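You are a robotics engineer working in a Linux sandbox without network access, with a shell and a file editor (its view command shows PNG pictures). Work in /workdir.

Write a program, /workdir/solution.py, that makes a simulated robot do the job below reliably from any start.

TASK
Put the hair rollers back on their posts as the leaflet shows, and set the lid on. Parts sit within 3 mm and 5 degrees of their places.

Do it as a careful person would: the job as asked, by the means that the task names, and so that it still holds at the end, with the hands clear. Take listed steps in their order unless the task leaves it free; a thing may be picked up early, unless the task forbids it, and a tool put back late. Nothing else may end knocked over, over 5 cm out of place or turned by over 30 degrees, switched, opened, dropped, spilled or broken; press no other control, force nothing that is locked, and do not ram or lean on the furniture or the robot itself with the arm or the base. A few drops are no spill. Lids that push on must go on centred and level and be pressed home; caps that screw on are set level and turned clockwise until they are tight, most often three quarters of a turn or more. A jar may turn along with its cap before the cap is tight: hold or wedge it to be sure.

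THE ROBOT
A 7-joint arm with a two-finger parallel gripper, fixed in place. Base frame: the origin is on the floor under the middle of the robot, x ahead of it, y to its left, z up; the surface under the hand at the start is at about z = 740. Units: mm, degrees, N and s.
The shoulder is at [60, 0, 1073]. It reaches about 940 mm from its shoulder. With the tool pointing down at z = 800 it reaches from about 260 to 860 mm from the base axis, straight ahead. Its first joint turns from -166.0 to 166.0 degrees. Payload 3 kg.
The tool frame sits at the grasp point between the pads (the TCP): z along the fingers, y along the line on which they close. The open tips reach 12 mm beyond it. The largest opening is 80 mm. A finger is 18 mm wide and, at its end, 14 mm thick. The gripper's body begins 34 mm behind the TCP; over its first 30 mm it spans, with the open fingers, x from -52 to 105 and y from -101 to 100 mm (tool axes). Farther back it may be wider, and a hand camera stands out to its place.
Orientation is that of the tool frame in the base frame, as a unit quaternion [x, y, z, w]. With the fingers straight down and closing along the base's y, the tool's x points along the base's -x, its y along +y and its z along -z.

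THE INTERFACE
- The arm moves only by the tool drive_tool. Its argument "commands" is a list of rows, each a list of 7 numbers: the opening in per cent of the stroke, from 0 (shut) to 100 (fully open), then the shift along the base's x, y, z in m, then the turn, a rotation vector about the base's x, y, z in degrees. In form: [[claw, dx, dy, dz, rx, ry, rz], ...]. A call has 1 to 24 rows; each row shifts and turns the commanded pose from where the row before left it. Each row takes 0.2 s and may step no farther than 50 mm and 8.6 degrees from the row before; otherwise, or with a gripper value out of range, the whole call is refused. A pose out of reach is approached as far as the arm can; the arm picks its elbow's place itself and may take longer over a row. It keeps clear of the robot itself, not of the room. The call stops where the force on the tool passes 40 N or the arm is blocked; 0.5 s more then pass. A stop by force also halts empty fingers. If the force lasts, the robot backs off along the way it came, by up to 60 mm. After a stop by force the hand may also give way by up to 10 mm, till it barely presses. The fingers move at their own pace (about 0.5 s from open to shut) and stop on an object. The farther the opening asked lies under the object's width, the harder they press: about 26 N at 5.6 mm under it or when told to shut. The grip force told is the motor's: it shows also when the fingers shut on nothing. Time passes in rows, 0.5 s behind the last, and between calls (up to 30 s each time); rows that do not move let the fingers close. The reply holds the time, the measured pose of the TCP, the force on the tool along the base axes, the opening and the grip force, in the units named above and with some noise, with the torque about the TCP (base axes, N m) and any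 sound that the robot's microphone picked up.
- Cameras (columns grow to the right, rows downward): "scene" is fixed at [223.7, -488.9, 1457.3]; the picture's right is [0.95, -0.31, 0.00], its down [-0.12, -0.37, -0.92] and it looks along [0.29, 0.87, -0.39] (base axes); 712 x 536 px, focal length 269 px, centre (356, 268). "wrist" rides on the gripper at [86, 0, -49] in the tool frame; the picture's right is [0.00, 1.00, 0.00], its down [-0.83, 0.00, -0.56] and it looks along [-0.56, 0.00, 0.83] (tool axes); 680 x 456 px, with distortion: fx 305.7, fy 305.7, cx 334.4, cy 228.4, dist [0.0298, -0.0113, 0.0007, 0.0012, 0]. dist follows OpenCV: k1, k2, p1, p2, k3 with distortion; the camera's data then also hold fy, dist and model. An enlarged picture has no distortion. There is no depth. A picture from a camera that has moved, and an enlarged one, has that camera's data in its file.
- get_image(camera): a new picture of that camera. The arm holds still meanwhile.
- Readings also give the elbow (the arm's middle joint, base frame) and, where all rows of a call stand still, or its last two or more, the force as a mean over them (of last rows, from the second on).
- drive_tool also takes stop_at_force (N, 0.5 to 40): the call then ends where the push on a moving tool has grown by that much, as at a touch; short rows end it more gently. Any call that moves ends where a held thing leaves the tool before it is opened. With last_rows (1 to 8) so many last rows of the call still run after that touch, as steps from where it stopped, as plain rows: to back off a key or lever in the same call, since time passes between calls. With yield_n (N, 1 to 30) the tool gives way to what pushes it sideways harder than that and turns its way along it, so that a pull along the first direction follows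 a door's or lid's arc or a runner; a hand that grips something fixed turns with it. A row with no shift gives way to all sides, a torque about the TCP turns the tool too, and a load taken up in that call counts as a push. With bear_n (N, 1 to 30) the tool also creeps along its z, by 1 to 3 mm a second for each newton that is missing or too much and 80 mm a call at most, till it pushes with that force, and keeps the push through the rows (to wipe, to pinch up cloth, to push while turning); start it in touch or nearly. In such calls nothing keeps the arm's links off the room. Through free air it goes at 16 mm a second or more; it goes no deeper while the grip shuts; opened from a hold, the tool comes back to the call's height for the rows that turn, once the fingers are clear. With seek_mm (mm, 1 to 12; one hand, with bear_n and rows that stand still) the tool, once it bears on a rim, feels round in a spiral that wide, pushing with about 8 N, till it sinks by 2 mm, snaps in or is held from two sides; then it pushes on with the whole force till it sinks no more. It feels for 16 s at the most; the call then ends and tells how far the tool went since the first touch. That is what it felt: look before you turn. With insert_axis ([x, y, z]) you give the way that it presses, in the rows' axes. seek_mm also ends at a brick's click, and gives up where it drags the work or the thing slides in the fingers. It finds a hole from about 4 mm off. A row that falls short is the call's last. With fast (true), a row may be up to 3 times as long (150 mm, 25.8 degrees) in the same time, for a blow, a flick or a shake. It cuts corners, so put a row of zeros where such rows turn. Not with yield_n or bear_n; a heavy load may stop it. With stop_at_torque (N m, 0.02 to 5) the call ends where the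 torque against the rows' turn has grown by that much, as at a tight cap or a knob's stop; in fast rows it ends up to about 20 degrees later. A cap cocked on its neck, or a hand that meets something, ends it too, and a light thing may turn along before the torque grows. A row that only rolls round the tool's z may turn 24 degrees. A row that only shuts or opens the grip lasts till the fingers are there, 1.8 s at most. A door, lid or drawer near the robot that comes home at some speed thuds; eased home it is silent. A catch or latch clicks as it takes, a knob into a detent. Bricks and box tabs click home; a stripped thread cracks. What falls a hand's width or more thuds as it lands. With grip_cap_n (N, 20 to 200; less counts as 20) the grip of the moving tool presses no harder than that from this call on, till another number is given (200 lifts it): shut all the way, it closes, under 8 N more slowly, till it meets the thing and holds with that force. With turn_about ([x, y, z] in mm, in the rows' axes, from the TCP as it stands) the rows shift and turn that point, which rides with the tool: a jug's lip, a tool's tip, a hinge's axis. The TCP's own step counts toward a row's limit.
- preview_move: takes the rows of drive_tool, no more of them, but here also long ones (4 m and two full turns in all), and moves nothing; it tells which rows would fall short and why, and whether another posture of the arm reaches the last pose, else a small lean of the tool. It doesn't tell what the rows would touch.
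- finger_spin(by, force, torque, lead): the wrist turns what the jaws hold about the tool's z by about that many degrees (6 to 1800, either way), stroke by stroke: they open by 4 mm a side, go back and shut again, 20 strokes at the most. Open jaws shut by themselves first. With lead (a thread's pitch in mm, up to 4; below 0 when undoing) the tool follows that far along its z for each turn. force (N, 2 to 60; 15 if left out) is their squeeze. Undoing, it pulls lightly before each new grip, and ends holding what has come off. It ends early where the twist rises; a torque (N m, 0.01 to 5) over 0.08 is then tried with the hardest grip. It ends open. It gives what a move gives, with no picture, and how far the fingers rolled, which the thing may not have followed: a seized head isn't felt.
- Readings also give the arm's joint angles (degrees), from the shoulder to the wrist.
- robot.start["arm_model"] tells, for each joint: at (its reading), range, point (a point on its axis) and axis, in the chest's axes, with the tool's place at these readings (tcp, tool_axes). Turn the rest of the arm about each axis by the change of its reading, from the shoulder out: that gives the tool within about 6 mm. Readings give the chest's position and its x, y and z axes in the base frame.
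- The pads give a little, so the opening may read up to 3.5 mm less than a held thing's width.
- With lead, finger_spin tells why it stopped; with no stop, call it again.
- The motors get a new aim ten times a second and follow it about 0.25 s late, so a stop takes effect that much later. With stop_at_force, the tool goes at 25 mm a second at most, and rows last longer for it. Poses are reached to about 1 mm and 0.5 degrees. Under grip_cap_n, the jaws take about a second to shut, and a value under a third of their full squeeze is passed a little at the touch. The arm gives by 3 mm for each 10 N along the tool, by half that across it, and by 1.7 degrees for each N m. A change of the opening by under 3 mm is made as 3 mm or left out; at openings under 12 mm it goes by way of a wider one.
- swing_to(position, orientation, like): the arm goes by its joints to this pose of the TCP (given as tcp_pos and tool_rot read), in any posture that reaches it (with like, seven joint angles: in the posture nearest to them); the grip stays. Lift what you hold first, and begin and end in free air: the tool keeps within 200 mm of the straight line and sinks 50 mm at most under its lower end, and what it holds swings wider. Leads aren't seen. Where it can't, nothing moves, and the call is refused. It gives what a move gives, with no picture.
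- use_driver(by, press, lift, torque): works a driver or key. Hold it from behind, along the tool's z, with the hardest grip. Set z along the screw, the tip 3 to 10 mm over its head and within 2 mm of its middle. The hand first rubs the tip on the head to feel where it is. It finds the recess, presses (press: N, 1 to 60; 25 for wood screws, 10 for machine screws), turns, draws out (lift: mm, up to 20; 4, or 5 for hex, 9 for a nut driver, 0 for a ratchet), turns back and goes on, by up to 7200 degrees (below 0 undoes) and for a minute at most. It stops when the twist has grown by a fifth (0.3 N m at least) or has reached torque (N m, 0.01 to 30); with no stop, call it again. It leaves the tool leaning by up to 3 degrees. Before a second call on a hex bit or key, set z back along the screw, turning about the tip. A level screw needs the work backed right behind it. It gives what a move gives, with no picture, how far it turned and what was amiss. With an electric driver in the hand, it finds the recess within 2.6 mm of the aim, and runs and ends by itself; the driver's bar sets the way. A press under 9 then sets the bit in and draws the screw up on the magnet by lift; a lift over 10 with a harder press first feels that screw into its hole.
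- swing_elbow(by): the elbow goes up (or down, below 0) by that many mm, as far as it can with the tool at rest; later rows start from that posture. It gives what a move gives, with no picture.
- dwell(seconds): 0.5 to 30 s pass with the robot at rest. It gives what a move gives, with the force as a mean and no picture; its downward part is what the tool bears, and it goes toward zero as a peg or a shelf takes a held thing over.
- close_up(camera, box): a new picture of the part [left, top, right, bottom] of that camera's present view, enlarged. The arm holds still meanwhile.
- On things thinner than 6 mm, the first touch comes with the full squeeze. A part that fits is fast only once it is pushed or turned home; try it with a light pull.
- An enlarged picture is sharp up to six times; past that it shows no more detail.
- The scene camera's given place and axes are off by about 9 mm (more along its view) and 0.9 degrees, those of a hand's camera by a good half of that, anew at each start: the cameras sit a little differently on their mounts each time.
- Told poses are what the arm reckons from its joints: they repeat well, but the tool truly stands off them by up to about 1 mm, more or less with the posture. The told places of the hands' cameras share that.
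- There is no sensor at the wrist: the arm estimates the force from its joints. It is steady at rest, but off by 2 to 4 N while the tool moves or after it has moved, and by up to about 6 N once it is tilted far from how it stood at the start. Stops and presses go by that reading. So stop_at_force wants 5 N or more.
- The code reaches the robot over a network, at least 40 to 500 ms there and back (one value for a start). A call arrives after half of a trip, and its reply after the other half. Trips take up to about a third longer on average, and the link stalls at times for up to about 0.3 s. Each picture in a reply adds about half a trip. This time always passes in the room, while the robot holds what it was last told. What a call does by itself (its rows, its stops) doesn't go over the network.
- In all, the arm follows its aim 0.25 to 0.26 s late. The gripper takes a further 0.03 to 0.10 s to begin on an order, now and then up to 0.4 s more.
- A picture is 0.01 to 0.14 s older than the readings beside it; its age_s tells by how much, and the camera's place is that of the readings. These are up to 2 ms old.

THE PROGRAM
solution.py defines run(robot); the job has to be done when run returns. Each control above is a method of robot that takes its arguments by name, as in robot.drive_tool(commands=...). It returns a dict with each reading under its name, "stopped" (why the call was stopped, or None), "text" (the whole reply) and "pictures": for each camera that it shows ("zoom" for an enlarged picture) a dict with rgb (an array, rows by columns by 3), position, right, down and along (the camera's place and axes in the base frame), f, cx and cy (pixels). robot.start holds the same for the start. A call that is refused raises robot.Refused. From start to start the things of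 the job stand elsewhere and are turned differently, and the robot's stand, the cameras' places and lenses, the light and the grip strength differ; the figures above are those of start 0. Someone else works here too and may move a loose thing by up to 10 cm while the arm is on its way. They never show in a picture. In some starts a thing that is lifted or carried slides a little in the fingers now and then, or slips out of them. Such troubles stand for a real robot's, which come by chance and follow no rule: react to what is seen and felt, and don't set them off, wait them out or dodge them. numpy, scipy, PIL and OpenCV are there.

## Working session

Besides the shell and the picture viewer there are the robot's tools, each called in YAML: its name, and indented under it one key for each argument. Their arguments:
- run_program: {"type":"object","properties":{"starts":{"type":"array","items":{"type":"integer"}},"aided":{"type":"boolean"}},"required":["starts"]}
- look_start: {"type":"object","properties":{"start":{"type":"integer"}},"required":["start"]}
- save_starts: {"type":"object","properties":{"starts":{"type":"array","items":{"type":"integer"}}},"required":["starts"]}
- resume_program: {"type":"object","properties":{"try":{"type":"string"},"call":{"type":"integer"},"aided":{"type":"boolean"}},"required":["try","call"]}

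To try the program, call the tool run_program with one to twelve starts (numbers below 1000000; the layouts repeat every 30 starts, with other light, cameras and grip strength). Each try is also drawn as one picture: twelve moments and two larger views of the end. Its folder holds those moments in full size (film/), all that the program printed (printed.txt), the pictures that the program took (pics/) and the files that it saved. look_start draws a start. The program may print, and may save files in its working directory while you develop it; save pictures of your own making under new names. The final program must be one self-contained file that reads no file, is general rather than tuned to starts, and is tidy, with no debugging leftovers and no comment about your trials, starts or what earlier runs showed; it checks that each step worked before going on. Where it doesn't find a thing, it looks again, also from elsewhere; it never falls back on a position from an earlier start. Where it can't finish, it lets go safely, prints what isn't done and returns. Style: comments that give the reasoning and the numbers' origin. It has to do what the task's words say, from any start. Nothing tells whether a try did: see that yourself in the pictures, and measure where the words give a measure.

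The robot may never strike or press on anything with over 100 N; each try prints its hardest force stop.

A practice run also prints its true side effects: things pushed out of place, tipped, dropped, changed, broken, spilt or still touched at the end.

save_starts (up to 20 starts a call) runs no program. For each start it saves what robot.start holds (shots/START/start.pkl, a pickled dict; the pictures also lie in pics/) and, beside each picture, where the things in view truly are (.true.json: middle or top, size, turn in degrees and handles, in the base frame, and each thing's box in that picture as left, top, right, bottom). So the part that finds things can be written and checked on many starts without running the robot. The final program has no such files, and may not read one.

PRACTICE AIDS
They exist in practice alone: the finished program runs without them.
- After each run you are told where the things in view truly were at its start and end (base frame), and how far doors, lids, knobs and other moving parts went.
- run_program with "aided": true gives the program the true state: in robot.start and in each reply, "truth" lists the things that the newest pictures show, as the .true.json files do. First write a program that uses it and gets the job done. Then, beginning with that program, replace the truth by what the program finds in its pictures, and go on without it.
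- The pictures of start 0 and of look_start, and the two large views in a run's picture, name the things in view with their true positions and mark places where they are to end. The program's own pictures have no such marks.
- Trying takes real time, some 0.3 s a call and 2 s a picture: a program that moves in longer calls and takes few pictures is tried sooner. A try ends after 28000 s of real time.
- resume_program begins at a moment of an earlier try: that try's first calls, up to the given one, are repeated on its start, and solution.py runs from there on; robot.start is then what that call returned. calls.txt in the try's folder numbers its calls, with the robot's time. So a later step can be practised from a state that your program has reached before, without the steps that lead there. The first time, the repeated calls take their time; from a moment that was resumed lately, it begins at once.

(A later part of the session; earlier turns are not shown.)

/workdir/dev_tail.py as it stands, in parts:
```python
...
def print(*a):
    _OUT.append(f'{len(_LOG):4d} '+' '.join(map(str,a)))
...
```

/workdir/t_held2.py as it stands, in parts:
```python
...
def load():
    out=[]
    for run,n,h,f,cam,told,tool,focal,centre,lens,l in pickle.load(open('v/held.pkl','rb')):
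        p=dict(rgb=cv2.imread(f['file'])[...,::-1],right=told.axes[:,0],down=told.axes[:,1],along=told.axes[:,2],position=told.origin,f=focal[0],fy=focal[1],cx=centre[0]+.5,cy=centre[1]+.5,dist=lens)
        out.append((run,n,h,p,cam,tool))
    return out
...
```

run_program:
  starts: [101,104,107,119,122,108,111,113]

```text
start 101: the program ran to its end; ended at 1258 s after 532 calls; force stops 0; side effects: none; picture: runs/033_start101/film.png
truly, at the start (base frame, mm): large hair roller middle [549.0, 199.0, 771.0], turned 103.0 degrees; large hair roller middle [518.0, 73.0, 771.0], turned 59.0 degrees; large hair roller middle [769.0, 296.0, 771.0], turned 92.0 degrees; large hair roller middle [871.0, 172.0, 771.0], turned 70.0 degrees; medium hair roller middle [661.0, 207.0, 771.0], turned 73.0 degrees; medium hair roller middle [801.0, 122.0, 771.0], turned 93.0 degrees; medium hair roller middle [786.0, 189.0, 771.0], turned 61.0 degrees; medium hair roller middle [706.0, 39.0, 755.0], turned 94.0 degrees; small hair roller middle [428.0, 238.0, 771.0], turned 80.0 degrees; small hair roller middle [608.0, 195.0, 771.0], turned 85.0 degrees; small hair roller middle [582.0, 80.0, 771.0], turned 62.0 degrees; small hair roller middle [692.0, 97.0, 771.0], turned 88.0 degrees; small hair roller middle [719.0, 174.0, 752.0], turned -11.0 degrees; clear lid middle [639.0, 639.0, 789.0], turned -3.0 degrees; white pump middle [618.0, -30.0, 812.0], turned 90.0 degrees; white pump middle [680.0, -30.0, 812.0], turned 90.0 degrees
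truly, at the end (base frame, mm): large hair roller middle [686.0, 465.0, 812.0], turned 118.0 degrees; large hair roller middle [687.0, 297.0, 812.0], turned -36.0 degrees; large hair roller middle [686.0, 408.0, 812.0], turned 115.0 degrees; large hair roller middle [686.0, 352.0, 812.0], turned 72.0 degrees; medium hair roller middle [633.0, 353.0, 812.0], turned 97.0 degrees; medium hair roller middle [634.0, 408.0, 812.0], turned 123.0 degrees; medium hair roller middle [633.0, 464.0, 812.0], turned 84.0 degrees; medium hair roller middle [633.0, 296.0, 812.0], turned -178.0 degrees; small hair roller middle [585.0, 290.0, 812.0], turned -35.0 degrees; small hair roller middle [585.0, 380.0, 812.0], turned -13.0 degrees; small hair roller middle [585.0, 425.0, 812.0], turned -163.0 degrees; small hair roller middle [585.0, 471.0, 812.0], turned 96.0 degrees; small hair roller middle [585.0, 336.0, 812.0], turned -158.0 degrees; clear lid middle [639.0, 639.0, 789.0], turned -3.0 degrees; roller heater middle [635.0, 380.0, 784.0], turned -90.0 degrees; screw collar middle [524.0, -20.0, 748.0], turned 90.0 degrees
999 s;   54 Setback: PROBE drop 2 at [-99. -33. 185.] |  175 Setback: PROBE drop 6 at [ 38. -71. 185.] |  298 Setback: PROBE drop 8 at [ -10. -100.  185.] |  532 Done: the rollers are on their posts and the lid is on.

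start 104: the program ran to its end; ended at 1179 s after 556 calls; force stops 0; side effects: none; picture: runs/033_start104/film.png
truly, at the start (base frame, mm): large hair roller middle [534.0, 229.0, 771.0], turned 102.0 degrees; large hair roller middle [539.0, 89.0, 771.0], turned 61.0 degrees; large hair roller middle [653.0, 239.0, 771.0], turned 109.0 degrees; large hair roller middle [784.0, 176.0, 771.0], turned 87.0 degrees; medium hair roller middle [594.0, 158.0, 771.0], turned 96.0 degrees; medium hair roller middle [663.0, 93.0, 771.0], turned 112.0 degrees; medium hair roller middle [771.0, 288.0, 771.0], turned 65.0 degrees; medium hair roller middle [867.0, 148.0, 755.0], turned 101.0 degrees; small hair roller middle [494.0, 149.0, 771.0], turned 149.0 degrees; small hair roller middle [499.0, 308.0, 771.0], turned 82.0 degrees; small hair roller middle [602.0, 98.0, 771.0], turned 100.0 degrees; small hair roller middle [650.0, 175.0, 771.0], turned 70.0 degrees; small hair roller middle [732.0, 176.0, 752.0], turned 7.0 degrees; clear lid middle [594.0, 689.0, 789.0], turned 5.0 degrees; white pump middle [618.0, 20.0, 812.0], turned 90.0 degrees; screw collar middle [524.0, 30.0, 748.0], turned 90.0 degrees
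truly, at the end (base frame, mm): large hair roller middle [686.0, 402.0, 812.0], turned 125.0 degrees; large hair roller middle [686.0, 459.0, 812.0], turned 98.0 degrees; large hair roller middle [686.0, 346.0, 812.0], turned 123.0 degrees; large hair roller middle [686.0, 514.0, 812.0], turned 109.0 degrees; medium hair roller middle [760.0, 558.0, 755.0], turned 143.0 degrees; medium hair roller middle [632.0, 458.0, 812.0], turned -143.0 degrees; medium hair roller middle [633.0, 515.0, 812.0], turned 87.0 degrees; medium hair roller middle [633.0, 403.0, 812.0], turned -179.0 degrees; small hair roller middle [494.0, 149.0, 771.0], turned 149.0 degrees; small hair roller middle [499.0, 308.0, 771.0], turned 82.0 degrees; small hair roller middle [602.0, 98.0, 771.0], turned 100.0 degrees; small hair roller middle [650.0, 175.0, 771.0], turned 70.0 degrees; small hair roller middle [732.0, 176.0, 752.0], turned 7.0 degrees; clear lid middle [594.0, 689.0, 789.0], turned 5.0 degrees; roller heater middle [635.0, 430.0, 784.0], turned -90.0 degrees; screw collar middle [524.0, 30.0, 748.0], turned 90.0 degrees
908 s;   40 Setback: PROBE drop 1 at [ -77. -105.  185.] |  142 Setback: PROBE drop 5 at [ 66. -19. 185.] |  244 Setback: the hand can't get at a roller |  308 Setback: the hand can't get at a roller |  378 Setback: the hand can't get at a roller |  412 Setback: the hand can't get at a roller |  446 Setback: the hand can't get at a roller |  487 Setback: the hand can't get at a roller |  521 Setback: the hand can't get at a roller |  555 Setback: the hand can't get at a roller |  556 Not done: 6 of the rollers are not on their posts. |  556 Not done: the lid is not on.

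start 107: the program ran to its end; ended at 685 s after 309 calls; force stops 0; side effects: none; picture: runs/033_start107/film.png
truly, at the start (base frame, mm): large hair roller middle [227.0, 457.0, 771.0], turned -154.0 degrees; large hair roller middle [365.0, 441.0, 771.0], turned -145.0 degrees; large hair roller middle [253.0, 666.0, 771.0], turned 168.0 degrees; large hair roller middle [323.0, 781.0, 771.0], turned -158.0 degrees; medium hair roller middle [250.0, 548.0, 771.0], turned -148.0 degrees; medium hair roller middle [427.0, 654.0, 771.0], turned -172.0 degrees; medium hair roller middle [156.0, 799.0, 771.0], turned -163.0 degrees; medium hair roller middle [403.0, 761.0, 755.0], turned -173.0 degrees; small hair roller middle [328.0, 573.0, 771.0], turned 142.0 degrees; small hair roller middle [135.0, 478.0, 771.0], turned 170.0 degrees; small hair roller middle [400.0, 502.0, 771.0], turned 168.0 degrees; small hair roller middle [317.0, 665.0, 771.0], turned -145.0 degrees; small hair roller middle [290.0, 721.0, 752.0], turned 81.0 degrees; clear lid middle [-185.0, 633.0, 789.0], turned 80.0 degrees; screw collar middle [470.0, 524.0, 748.0], turned 180.0 degrees; white pump middle [480.0, 618.0, 812.0], turned 180.0 degrees
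truly, at the end (base frame, mm): large hair roller middle [98.0, 686.0, 812.0], turned -94.0 degrees; large hair roller middle [-14.0, 686.0, 812.0], turned -108.0 degrees; large hair roller middle [-170.0, 384.0, 771.0], turned 162.0 degrees; large hair roller middle [42.0, 687.0, 812.0], turned -82.0 degrees; medium hair roller middle [250.0, 548.0, 771.0], turned -148.0 degrees; medium hair roller middle [427.0, 654.0, 771.0], turned -172.0 degrees; medium hair roller middle [156.0, 799.0, 771.0], turned -163.0 degrees; medium hair roller middle [403.0, 761.0, 755.0], turned -173.0 degrees; small hair roller middle [328.0, 573.0, 771.0], turned 142.0 degrees; small hair roller middle [135.0, 478.0, 771.0], turned 170.0 degrees; small hair roller middle [400.0, 502.0, 771.0], turned 168.0 degrees; small hair roller middle [317.0, 665.0, 771.0], turned -145.0 degrees; small hair roller middle [290.0, 721.0, 752.0], turned 81.0 degrees; clear lid middle [-185.0, 633.0, 789.0], turned 80.0 degrees; roller heater middle [70.0, 635.0, 784.0], turned 0.0 degrees
^^^^^^^^^^^^^^^^^^^^^^^^^^^^^^^^^^^^^^^^^^^^^^^^^^^^^^^^^^^^^^^^^^^^^^^^^^^^
  File "solution.py", line 1571, in move
    raise Setback(f"the arm did not get where it was sent ({stopped or np.round(miss)})")
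<run_path>.Setback: the arm did not get where it was sent ([319.  20.  42.  67.  27.   0.])

575 s;   26 Setback: the arm did not get where it was sent (stopped in row 7: |  115 Setback: PROBE drop 1 at [ 73.  78. 185.] |  162 Setback: the arm did not get where it was sent ([111. 385.  67. 1 |  290 Setback: the arm did not get where it was sent ([ 2.  0. 66. 37.  |  292 Setback: it found no way there; nothing moved |  294 Setback: it found no way there; nothing moved |  296 Setback: it found no way there; nothing moved |  298 Setback: it found no way there; nothing moved |  300 Setback: it found no way there; nothing moved |  302 Setback: it found no way there; nothing moved | Traceback (most recent call last):
  File "solution.py", line 2294, in

start 119: the program ran to its end; ended at 1453 s after 651 calls; force stops 0; side effects: none; picture: runs/033_start119/film.png
truly, at the start (base frame, mm): large hair roller middle [514.0, 163.0, 771.0], turned 120.0 degrees; large hair roller middle [453.0, 92.0, 771.0], turned 120.0 degrees; large hair roller middle [772.0, 242.0, 771.0], turned 74.0 degrees; large hair roller middle [836.0, 62.0, 771.0], turned 98.0 degrees; medium hair roller middle [650.0, 148.0, 771.0], turned 68.0 degrees; medium hair roller middle [672.0, -19.0, 771.0], turned 88.0 degrees; medium hair roller middle [778.0, 168.0, 771.0], turned 110.0 degrees; medium hair roller middle [743.0, -23.0, 755.0], turned 100.0 degrees; small hair roller middle [527.0, 50.0, 771.0], turned 134.0 degrees; small hair roller middle [572.0, 105.0, 771.0], turned 90.0 degrees; small hair roller middle [492.0, 1.0, 771.0], turned 85.0 degrees; small hair roller middle [615.0, 73.0, 771.0], turned 104.0 degrees; small hair roller middle [717.0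, 105.0, 752.0], turned 12.0 degrees; clear lid middle [682.0, 567.0, 789.0], turned 0.0 degrees; white pump middle [618.0, -80.0, 812.0], turned 90.0 degrees; screw collar middle [524.0, -70.0, 748.0], turned 90.0 degrees
truly, at the end (base frame, mm): large hair roller middle [686.0, 246.0, 812.0], turned 50.0 degrees; large hair roller middle [686.0, 414.0, 812.0], turned 143.0 degrees; large hair roller middle [686.0, 302.0, 812.0], turned 97.0 degrees; large hair roller middle [686.0, 358.0, 812.0], turned 135.0 degrees; medium hair roller middle [633.0, 358.0, 812.0], turned 53.0 degrees; medium hair roller middle [633.0, 302.0, 812.0], turned -102.0 degrees; medium hair roller middle [633.0, 414.0, 812.0], turned 133.0 degrees; medium hair roller middle [633.0, 246.0, 812.0], turned -140.0 degrees; small hair roller middle [585.0, 329.0, 812.0], turned -144.0 degrees; small hair roller middle [585.0, 241.0, 812.0], turned -164.0 degrees; small hair roller middle [585.0, 375.0, 812.0], turned -163.0 degrees; small hair roller middle [586.0, 420.0, 812.0], turned 127.0 degrees; small hair roller middle [585.0, 285.0, 812.0], turned -166.0 degrees; clear lid middle [682.0, 567.0, 789.0], turned 0.0 degrees; roller heater middle [635.0, 330.0, 784.0], turned -90.0 degrees; screw collar middle [524.0, -70.0, 748.0], turned 90.0 degrees
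1171 s;   40 Setback: PROBE drop 1 at [-68.  60. 185.] |  179 Setback: PROBE drop 6 at [-63. -14. 185.] |  353 Setback: the arm did not get where it was sent (stopped in row 5: |  494 Setback: the arm did not get where it was sent (stopped in row 4: |  567 Setback: the arm did not get where it was sent (stopped in row 5: |  651 Done: the rollers are on their posts and the lid is on.

start 122: the program ran to its end; ended at 1220 s after 529 calls; force stops 0; side effects: none; picture: runs/033_start122/film.png
truly, at the start (base frame, mm): large hair roller middle [539.0, 210.0, 771.0], turned 102.0 degrees; large hair roller middle [468.0, 25.0, 771.0], turned 125.0 degrees; large hair roller middle [650.0, 178.0, 771.0], turned 92.0 degrees; large hair roller middle [801.0, 142.0, 771.0], turned 91.0 degrees; medium hair roller middle [589.0, 117.0, 771.0], turned 79.0 degrees; medium hair roller middle [696.0, 71.0, 771.0], turned 99.0 degrees; medium hair roller middle [795.0, 281.0, 771.0], turned 107.0 degrees; medium hair roller middle [832.0, 58.0, 755.0], turned 117.0 degrees; small hair roller middle [487.0, 133.0, 771.0], turned 55.0 degrees; small hair roller middle [481.0, 235.0, 771.0], turned 108.0 degrees; small hair roller middle [560.0, 58.0, 771.0], turned 10.0 degrees; small hair roller middle [638.0, 112.0, 771.0], turned 83.0 degrees; small hair roller middle [724.0, 172.0, 752.0], turned -19.0 degrees; clear lid middle [519.0, 613.0, 789.0], turned -1.0 degrees; pump spout middle [528.0, -232.0, 751.0], turned -15.0 degrees; screw collar middle [524.0, -152.0, 748.0], turned 90.0 degrees
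truly, at the end (base frame, mm): large hair roller middle [686.0, 409.0, 812.0], turned 124.0 degrees; large hair roller middle [686.0, 297.0, 812.0], turned 162.0 degrees; large hair roller middle [685.0, 465.0, 812.0], turned 113.0 degrees; large hair roller middle [685.0, 352.0, 812.0], turned 128.0 degrees; medium hair roller middle [632.0, 465.0, 812.0], turned 101.0 degrees; medium hair roller middle [632.0, 297.0, 812.0], turned -142.0 degrees; medium hair roller middle [633.0, 409.0, 812.0], turned 123.0 degrees; medium hair roller middle [632.0, 352.0, 812.0], turned -179.0 degrees; small hair roller middle [585.0, 425.0, 812.0], turned 149.0 degrees; small hair roller middle [585.0, 471.0, 812.0], turned 113.0 degrees; small hair roller middle [584.0, 381.0, 812.0], turned 107.0 degrees; small hair roller middle [584.0, 290.0, 812.0], turned -135.0 degrees; small hair roller middle [585.0, 336.0, 812.0], turned -84.0 degrees; clear lid middle [519.0, 613.0, 789.0], turned -1.0 degrees; roller heater middle [635.0, 380.0, 784.0], turned -90.0 degrees; screw collar middle [524.0, -20.0, 748.0], turned 90.0 degrees
1044 s;   66 Setback: PROBE drop 3 at [ 52.  84. 185.] |  138 Setback: PROBE drop 5 at [ -4. -89. 185.] |  253 Setback: the arm did not get where it was sent (stopped in row 5: |  391 Setback: PROBE drop 10 at [ 77. -87. 185.] |  529 Done: the rollers are on their posts and the lid is on.

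start 108: the program ran to its end; ended at 1047 s after 444 calls; force stops 1, the hardest at 40 N; side effects: none; picture: runs/033_start108/film.png
truly, at the start (base frame, mm): large hair roller middle [412.0, 203.0, 771.0], turned 103.0 degrees; large hair roller middle [431.0, 93.0, 771.0], turned 69.0 degrees; large hair roller middle [671.0, 140.0, 771.0], turned 85.0 degrees; large hair roller middle [789.0, 87.0, 771.0], turned 110.0 degrees; medium hair roller middle [606.0, 63.0, 771.0], turned 105.0 degrees; medium hair roller middle [679.0, -15.0, 771.0], turned 58.0 degrees; medium hair roller middle [778.0, 218.0, 771.0], turned -90.0 degrees; medium hair roller middle [878.0, 109.0, 755.0], turned 64.0 degrees; small hair roller middle [519.0, 51.0, 771.0], turned 121.0 degrees; small hair roller middle [473.0, 175.0, 771.0], turned 99.0 degrees; small hair roller middle [623.0, -21.0, 771.0], turned 82.0 degrees; small hair roller middle [669.0, 86.0, 771.0], turned 91.0 degrees; small hair roller middle [732.0, 133.0, 752.0], turned 10.0 degrees; clear lid middle [578.0, 590.0, 789.0], turned 9.0 degrees; white pump middle [618.0, -80.0, 812.0], turned 90.0 degrees; screw collar middle [524.0, -70.0, 748.0], turned 90.0 degrees
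truly, at the end (base frame, mm): large hair roller middle [686.0, 414.0, 812.0], turned 102.0 degrees; large hair roller middle [687.0, 246.0, 812.0], turned -165.0 degrees; large hair roller middle [686.0, 302.0, 812.0], turned 92.0 degrees; large hair roller middle [687.0, 358.0, 812.0], turned 148.0 degrees; medium hair roller middle [634.0, 414.0, 812.0], turned 136.0 degrees; medium hair roller middle [633.0, 302.0, 812.0], turned 179.0 degrees; medium hair roller middle [633.0, 358.0, 812.0], turned -69.0 degrees; medium hair roller middle [634.0, 246.0, 812.0], turned -178.0 degrees; small hair roller middle [586.0, 375.0, 812.0], turned -140.0 degrees; small hair roller middle [585.0, 420.0, 812.0], turned 113.0 degrees; small hair roller middle [585.0, 330.0, 812.0], turned -158.0 degrees; small hair roller middle [413.0, 298.0, 752.0], turned 23.0 degrees; small hair roller middle [652.0, 86.0, 771.0], turned 150.0 degrees; clear lid middle [578.0, 590.0, 789.0], turned 9.0 degrees; roller heater middle [635.0, 330.0, 784.0], turned -90.0 degrees; white pump middle [742.0, -80.0, 812.0], turned 90.0 degrees
^^^^^^^^^^^^^^^^^^^^^^^^^^^^^^^^^^^^^^^^^^^^^^^^^^^^^^^^^^^^^^^^^^^^^^^^^^^^
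  File "solution.py", line 1571, in move
    raise Setback(f"the arm did not get where it was sent ({stopped or np.round(miss)})")
<run_path>.Setback: the arm did not get where it was sent ([122.  82.  35.  29.  24.   1.])

910 s;   67 Setback: PROBE drop 3 at [ 11.  29. 185.] |  253 Setback: PROBE drop 7 at [-15.  54. 185.] |  324 Setback: PROBE drop 9 at [  46. -109.  185.] |  421 Setback: the arm did not get where it was sent ([30.  2. 27.  1.  |  423 Setback: it found no way there; nothing moved |  425 Setback: it found no way there; nothing moved |  427 Setback: it found no way there; nothing moved |  429 Setback: it found no way there; nothing moved |  431 Setback: it found no way there; nothing moved |  433 Setback: it found no way there; nothing moved | Traceback (most recent call last):
  File "solution.py", line 2294, in

start 111: the program ran to its end; ended at 1663 s after 714 calls; force stops 0; side effects: none; picture: runs/033_start111/film.png
truly, at the start (base frame, mm): large hair roller middle [462.0, 341.0, 771.0], turned 103.0 degrees; large hair roller middle [444.0, 135.0, 771.0], turned 109.0 degrees; large hair roller middle [670.0, 255.0, 771.0], turned 90.0 degrees; large hair roller middle [800.0, 170.0, 771.0], turned 66.0 degrees; medium hair roller middle [551.0, 235.0, 771.0], turned 73.0 degrees; medium hair roller middle [592.0, 168.0, 771.0], turned 83.0 degrees; medium hair roller middle [794.0, 231.0, 771.0], turned 100.0 degrees; medium hair roller middle [873.0, 152.0, 755.0], turned 93.0 degrees; small hair roller middle [481.0, 284.0, 771.0], turned 67.0 degrees; small hair roller middle [601.0, 247.0, 771.0], turned 103.0 degrees; small hair roller middle [617.0, 96.0, 771.0], turned 58.0 degrees; small hair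 roller middle [666.0, 155.0, 771.0], turned 80.0 degrees; small hair roller middle [744.0, 210.0, 752.0], turned -7.0 degrees; clear lid middle [644.0, 672.0, 789.0], turned -5.0 degrees; white pump middle [618.0, 20.0, 812.0], turned 90.0 degrees; screw collar middle [524.0, 30.0, 748.0], turned 90.0 degrees
truly, at the end (base frame, mm): large hair roller middle [686.0, 346.0, 812.0], turned -22.0 degrees; large hair roller middle [686.0, 402.0, 812.0], turned 137.0 degrees; large hair roller middle [686.0, 515.0, 812.0], turned 82.0 degrees; large hair roller middle [686.0, 459.0, 812.0], turned 74.0 degrees; medium hair roller middle [633.0, 403.0, 812.0], turned 87.0 degrees; medium hair roller middle [633.0, 458.0, 812.0], turned 106.0 degrees; medium hair roller middle [633.0, 515.0, 812.0], turned 122.0 degrees; medium hair roller middle [633.0, 347.0, 812.0], turned -165.0 degrees; small hair roller middle [585.0, 475.0, 812.0], turned 149.0 degrees; small hair roller middle [585.0, 430.0, 812.0], turned 156.0 degrees; small hair roller middle [573.0, 54.0, 752.0], turned -59.0 degrees; small hair roller middle [585.0, 521.0, 812.0], turned 110.0 degrees; small hair roller middle [584.0, 386.0, 812.0], turned -171.0 degrees; clear lid middle [644.0, 672.0, 789.0], turned -5.0 degrees; roller heater middle [635.0, 430.0, 784.0], turned -90.0 degrees; screw collar middle [507.0, 20.0, 748.0], turned 112.0 degrees
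1286 s;   26 Setback: the arm did not get where it was sent (stopped in row 5: |   90 Setback: the arm did not get where it was sent (stopped in row 4: |  178 Setback: the arm did not get where it was sent ([16. 28. 35. 97.  |  407 Setback: the arm did not get where it was sent ([3. 5. 0. 0. 0. 0 |  468 Setback: the arm did not get where it was sent (stopped in row 4: |  549 Setback: the arm did not get where it was sent (stopped in row 6: |  606 Setback: the hand can't get at a roller |  669 Setback: the hand can't get at a roller |  691 Setback: the hand can't get at a roller |  713 Setback: the hand can't get at a roller |  714 Not done: 1 of the rollers are not on their posts. |  714 Not done: the lid is not on.

start 113: the program ran to its end; ended at 1405 s after 607 calls; force stops 0; side effects: none; picture: runs/033_start113/film.png
truly, at the start (base frame, mm): large hair roller middle [272.0, 445.0, 771.0], turned 162.0 degrees; large hair roller middle [411.0, 412.0, 771.0], turned 156.0 degrees; large hair roller middle [522.0, 493.0, 771.0], turned 143.0 degrees; large hair roller middle [637.0, 541.0, 771.0], turned 153.0 degrees; medium hair roller middle [507.0, 406.0, 771.0], turned 139.0 degrees; medium hair roller middle [616.0, 435.0, 771.0], turned 97.0 degrees; medium hair roller middle [546.0, 625.0, 771.0], turned 149.0 degrees; medium hair roller middle [733.0, 558.0, 755.0], turned 127.0 degrees; small hair roller middle [313.0, 379.0, 771.0], turned 131.0 degrees; small hair roller middle [462.0, 472.0, 771.0], turned 148.0 degrees; small hair roller middle [541.0, 319.0, 771.0], turned -42.0 degrees; small hair roller middle [551.0, 443.0, 771.0], turned 129.0 degrees; small hair roller middle [572.0, 527.0, 752.0], turned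 45.0 degrees; clear lid middle [170.0, 803.0, 789.0], turned 40.0 degrees; screw collar middle [561.0, 250.0, 748.0], turned 135.0 degrees; screw collar middle [608.0, 204.0, 748.0], turned 135.0 degrees
truly, at the end (base frame, mm): large hair roller middle [334.0, 707.0, 812.0], turned 162.0 degrees; large hair roller middle [453.0, 589.0, 812.0], turned -85.0 degrees; large hair roller middle [373.0, 667.0, 812.0], turned 165.0 degrees; large hair roller middle [413.0, 628.0, 812.0], turned -155.0 degrees; medium hair roller middle [297.0, 670.0, 812.0], turned 163.0 degrees; medium hair roller middle [336.0, 631.0, 812.0], turned -166.0 degrees; medium hair roller middle [416.0, 551.0, 812.0], turned -21.0 degrees; medium hair roller middle [375.0, 591.0, 812.0], turned -124.0 degrees; small hair roller middle [322.0, 576.0, 812.0], turned -147.0 degrees; small hair roller middle [354.0, 545.0, 812.0], turned 149.0 degrees; small hair roller middle [258.0, 640.0, 812.0], turned -69.0 degrees; small hair roller middle [290.0, 608.0, 812.0], turned 76.0 degrees; small hair roller middle [386.0, 512.0, 812.0], turned -131.0 degrees; clear lid middle [170.0, 803.0, 789.0], turned 40.0 degrees; roller heater middle [357.0, 612.0, 784.0], turned -45.0 degrees; screw collar middle [561.0, 250.0, 748.0], turned 135.0 degrees
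1137 s;   27 Setback: PROBE drop 0 at [  76. -107.  185.] |  106 Setback: the arm did not get where it was sent (stopped in row 4: |  265 Setback: PROBE drop 6 at [-56. -10. 185.] |  431 Setback: PROBE drop 8 at [ -8. 113. 185.] |  607 Done: the rollers are on their posts and the lid is on.
```

```bash
cd /workdir
cat > jt.py <<'EOF'
import sys,pickle,numpy as np
from scipy.spatial.transform import Rotation as R
st,log=pickle.load(open(f'runs/{sys.argv[1]}/log.pkl','rb'))
for n in range(int(sys.argv[2]),int(sys.argv[3])+1):
    nm,k,o=log[n-1]
    if 'tcp_pos' not in o: continue
    e=R.from_matrix(R.from_quat(o['tool_rot']).as_matrix()@np.diag([-1,1,-1])).as_euler('ZXY',degrees=True)
    c=np.array(k.get('commands',[[0]*7]))
    print(n,nm[:5],len(c),np.round(o['tcp_pos']).astype(int),e[[0,2,1]].round().astype(int),'J',np.round(o['joint angles']).astype(int),'F',np.round(o['force']).astype(int),[l[:150] for l in o['text'].split('\n') if 'short' in l or 'stopped' in l or 'limit' in l])
EOF
grep -n "" runs/033_start108/out.txt | sed -n '/ 38[0-9] \| 39[0-9] \| 4[012][0-9] /p' | cut -c1-150 | head -16; python3 jt.py 033_start108 398 424; echo; sed -n '/^ 1[3-6][0-9] \|^ 2[5-9][0-9] /p' runs/033_start107/out.txt | cut -c1-150; python3 jt.py 033_start107 150 166;  python3 jt.py 033_start107 272 292
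```

```text
85: 381   mount 9 [585. 374. 834. 113.  -0.   0.] 1.7
86: 388  take small [623. -22. 771.] [0. 0. 1.] True [623. -22. 794. -68. -20.   0.] 6
87: 395   load 25.2 foot [ 0.8 -0.   0.1] top [ 0.  -0.   0.4] 1.0
88: 395   heater [-0.4  0.9 -0. ] 0.53
89: 397   mount 10 [584. 329. 835.  52. -20.  -0.] 2.1
90: 407   anyhow small [413.1 297.4 752.2] [-0.39  0.92 -0.  ] 0.98 0.99
91: 410  take small [732. 133. 752.] [ 0.2 -1.   0. ] True [736. 112. 757. -80.  41.   0.] 9
92: 416   load 25.4 foot [-0.6 -0.2  2.2] top [ 1.  -0.2  0.4] 0.98
93: 419   load 25.4 foot [-1.8 -0.1  3. ] top [ 1.  -0.1 -0. ] 0.96
94: 421 Setback: the arm did not get where it was sent ([30.  2. 27.  1.  0.  0.])
95: 423 Setback: it found no way there; nothing moved
96: 425 Setback: it found no way there; nothing moved
97: 427 Setback: it found no way there; nothing moved
98: 429 Setback: it found no way there; nothing moved
398 drive 2 [585 329 833] [ 53 -20   0] J [ 12  31  19 124  -4   8 -22] F [1 0 1] []
399 drive 7 [584 329 898] [ 53 -20   0] J [  8  22  23 126  -1  15 -23] F [1 1 0] []
401 drive 10 [444 324 886] [40 10  0] J [ 19  15  21 129  -7  48   5] F [1 0 2] []
403 drive 16 [384 305 877] [-15 -10   0] J [ 18   3  25 150 -25  24  81] F [0 0 1] []
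405 drive 24 [414 270 924] [ 90 -10   0] J [ 31  -5   6 151  18  29 -69] F [1 2 0] []
406 drive 4 [415 268 876] [ 95 -10   0] J [ 32   3   6 151  22  23 -78] F [3 1 0] []
408 drive 24 [606 176 925] [-9 20  0] J [ 19  24  -4 105  10  70  19] F [ 2  1 -1] []
409 drive 19 [736 113 822] [-80  41   0] J [ 5 49 -6 85 50 66 51] F [ 1 -1  0] []
411 drive 3 [736 112 802] [-80  41   0] J [ 5 51 -5 85 51 64 49] F [ 2 -1  0] []
412 drive 12 [736 112 757] [-81  41   0] J [ 5 56 -6 82 53 63 48] F [ 2 -2  1] []
413 drive 5 [736 113 757] [-80  41   0] J [ 5 56 -6 82 53 63 48] F [ 2 -2  1] []
414 drive 5 [736 112 788] [-80  41   0] J [ 6 52 -6 84 52 64 49] F [ 1 -2  0] []
415 drive 6 [736 112 924] [-81  41   0] J [ 6 39 -8 87 48 72 57] F [ 1 -1  0] []
417 drive 24 [772  62 897] [-30 -49   0] J [ 54  51 -54 112 -21  -1  76] F [-1 -1  2] []
418 drive 19 [770  61 816] [-30 -49   0] J [ 52  62 -52 109 -16  -7  80] F [0 0 2] []
420 drive 24 [652  83 924] [ 59 -45   0] J [ -43   49   48   94 -164  -33   95] F [ 0 -1  0] []
421 drive 3 [652  83 924] [ 59 -45   0] J [ -43   49   48   94 -164  -33   95] F [ 0 -1  0] ['out of reach, approached as far as the arm can: row 1 (row 1: joint 5, 6 at its end (1 is at the shoulder); short by 31.0 mm and 1.0 degrees)']
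422 drive 2 [652  83 924] [ 59 -45   0] J [ -43   49   48   94 -164  -33   95] F [ 0 -1  0] []
423 drive 4 [650  84 935] [ 59 -45   0] J [ -44   48   48   95 -163  -33   95] F [ 1 -1 -1] ['out of reach, approached as far as the arm can: row 1 (row 1: joint 5, 6 at its end (1 is at the shoulder); short by 24.0 mm and 0.0 degrees)']
424 drive 2 [650  84 935] [ 59 -46   0] J [ -44   48   48   95 -163  -33   95] F [ 1 -1 -1] []

 130   refit [-0.5  0.1 -0. ] 0.0 0.86
 138   anyhow small [290.4 721.6 752.4] [ 0.99 -0.15  0.  ] 1.0 0.98
 144   anyhow medium [403.3 760.4 755.8] [-0.13  0.99 -0.  ] 1.0 1.0
 151   anyhow large [ 18.8 806.9 758.5] [-0.87 -0.5  -0.  ] 0.96 0.95
 151   stray large [188. 300. 758.]
 158   anyhow large [188.4 300.2 758.5] [0.17 0.99 0.01] 0.96 0.99
 160   stock [0] [('s', [290.0, 722.0, 752.0], [1.0, -0.2, 0.0], True), ('m', [403.0, 760.0, 756.0], [-0.1, 1.0, -0.0], True), ('l', [19.0, 807.0, 758
 162 Setback: the arm did not get where it was sent ([111. 385.  67. 178.   1.   0.])
 253   load 37.8 foot [ 0.7  0.1 -0.1] top [0.3 0.1 0.4] 0.91
 256   load 37.8 foot [ 0.3  0.1 -0.2] top [0.  0.1 0.1] 0.93
 257   down [281. 414. 792. 120. -44.   0.] 3.2 [280.5 414.1 771.3] [ 0. -0.  1.]
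 262  take large [281. 414. 771.] [0. 0. 1.] True [281. 414. 794.  60.   0.   0.] 0
 268   load 37.2 foot [ 1.3 -0.1  0.1] top [-0.2 -0.1  0.1] 0.83
 268   heater [-0.3 -0.7  0. ] 0.57
 270   mount 2 [ 98. 686. 835.  45.   0.  -0.] 2.3
 276  take large [-19. 413. 759.] [-0.9 -0.4  0. ] True [-38. 405. 760. 203.  45.   0.] 6
 282   load 37.4 foot [ 0.5  0.  -0.1] top [0.2 0.  0.3] 0.91
 285   load 37.4 foot [0.  0.  0.1] top [0.  0.  0.1] 0.89
 286   down [-168.  385.  792.  180.  -45.    0.] 3.3 [-169.2  384.4  771.4] [0. 0. 1.]
 290 Setback: the arm did not get where it was sent ([ 2.  0. 66. 37. 27.  0.])
 292 Setback: it found no way there; nothing moved
 294 Setback: it found no way there; nothing moved
 296 Setback: it found no way there; nothing moved
 298 Setback: it found no way there; nothing moved
150 drive 4 [ 43 791 882] [148 -10   0] J [ 94  56  -8  62  17  58 -66] F [ 0 -1  2] []
152 drive 21 [206 338 892] [67 10  0] J [101  -8 -36 155  -7  42   5] F [-1 -3  4] []
154 drive 12 [184 299 845] [27 10  0] J [ 98  -6 -33 165   7  28  32] F [ 0 -2  3] []
156 drive 24 [203 301 994] [124  -9   0] J [103 -48 -46 164 -33  52 -37] F [-1 -1  2] []
157 drive 16 [214 303 899] [-178  -20    0] J [130 -50 -84 157 -42  55 -94] F [-2 -2  4] []
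159 drive 20 [199 367 877] [-99 -20   0] J [ 164  -70  -91  138  -65   90 -142] F [-2 -3  3] []
161 drive 24 [209 394 925] [-113  -19    0] J [ 164  -46  -91  134  -43   76 -144] F [ 0 -1  2] ['out of reach, approached as far as the arm can: row 5 (row 5: joint 1 at its end (1 is at the shoulder); short by 4.0 mm and 1.0 degrees)']
162 drive 20 [211 396 926] [-115  -19    0] J [ 164  -47  -91  133  -43   77 -142] F [ 1 -2  2] ['out of reach, approached as far as the arm can: row 1 (row 1: joint 1 at its end (1 is at the shoulder); short by 8.0 mm and 3.0 degrees)']
163 drive 2 [211 396 926] [-115  -19    0] J [ 164  -47  -91  133  -43   77 -142] F [ 1 -2  3] []
164 drive 4 [ 211  397 1063] [-115  -19    0] J [ 156  -46  -73  125  -33   93 -144] F [ 0 -1  3] []
165 swing 1 [ 210  392 1093] [69  0  0] J [ 67 -23   2 140   1  64  -1] F [ 2 -2  2] []
166 drive 13 [-185  598 1040] [90  0  0] J [ 91  20  25  98 -10  64  28] F [ 0 -2  2] []
272 drive 7 [ 98 685 899] [45  0  0] J [119  43 -39  93  31  56  24] F [-1 -2  1] []
274 drive 24 [  4 490 924] [155  31   0] J [137  16 -34 124 -18  64 -42] F [-2  0  3] []
275 drive 14 [-37 405 824] [-157   45    0] J [141  16 -24 146 -63  44 -30] F [-1 -2  2] []
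277 drive 3 [-38 405 805] [-157   45    0] J [140  20 -23 144 -64  43 -27] F [ 1 -4  2] []
278 drive 11 [-39 405 761] [-158   45    0] J [120  26  -4 140 -72  46 -19] F [-1 -5  3] []
279 drive 5 [-38 404 761] [-158   45    0] J [120  26  -4 140 -72  46 -19] F [-1 -5  3] []
280 drive 5 [-38 404 790] [-158   45    0] J [119  21  -3 142 -70  48 -23] F [ 1 -4  1] []
281 drive 6 [-38 404 926] [-158   45    0] J [117  -2   1 148 -57  57 -42] F [-2 -3  2] []
283 drive 21 [-167  386  898] [180 -44   0] J [ 122    2  -11  149   80   42 -137] F [ 0 -2  3] []
284 drive 19 [-168  384  817] [180 -45   0] J [ 126   16  -14  145   94   44 -153] F [-1 -3  1] []
286 drive 8 [-167  384  793] [180 -45   0] J [ 127   21  -15  143   96   46 -156] F [ 1 -2  2] ["stopped in row 8: the force on the tool changed by as much as was asked; the commanded pose now lies on the row's line, as far along as the tool got"]
287 drive 2 [-167  384  793] [180 -45   0] J [ 127   21  -15  143   96   46 -156] F [ 1 -2  2] []
288 drive 7 [-167  384  857] [180 -45   0] J [ 127    9  -15  148   87   43 -145] F [ 1 -2  1] []
290 drive 20 [-169  384  925] [157 -27   0] J [128  -6  -4 155  61  16 -90] F [ 0 -3  1] ["out of reach, approached as far as the arm can: row 9 (row 9: the arm would meet the robot's body; short by 0.0 mm and 5.0 degrees)"]
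291 drive 2 [-169  384  925] [157 -27   0] J [128  -6  -4 154  61  16 -90] F [ 0 -3  1] []
292 drive 4 [-169  385  948] [157 -27   0] J [152 -12 -31 157  41  15 -75] F [ 0 -3  1] ["out of reach, approached as far as the arm can: row 1 (row 1: the arm would meet the robot's body; short by 11.0 mm and 0.0 degrees)"]
```

```bash
cd /workdir; wc -l src/*; cat build.sh
```

```text
   187 src/10_parts.py
   260 src/30_plan.py
   352 src/35_grasp.py
   702 src/40_view.py
   134 src/60_arm.py
   262 src/80_survey.py
   372 src/85_job.py
  2269 total
#!/bin/bash
# build.sh [dev]: concatenate src into solution.py (dev adds the call recorder)
cd /workdir; cat src/[0-9]*.py > sol.py
if [ -n "$1" ]; then cat sol.py dev_tail.py $2 > solution.py; else cp sol.py solution.py; fi
```

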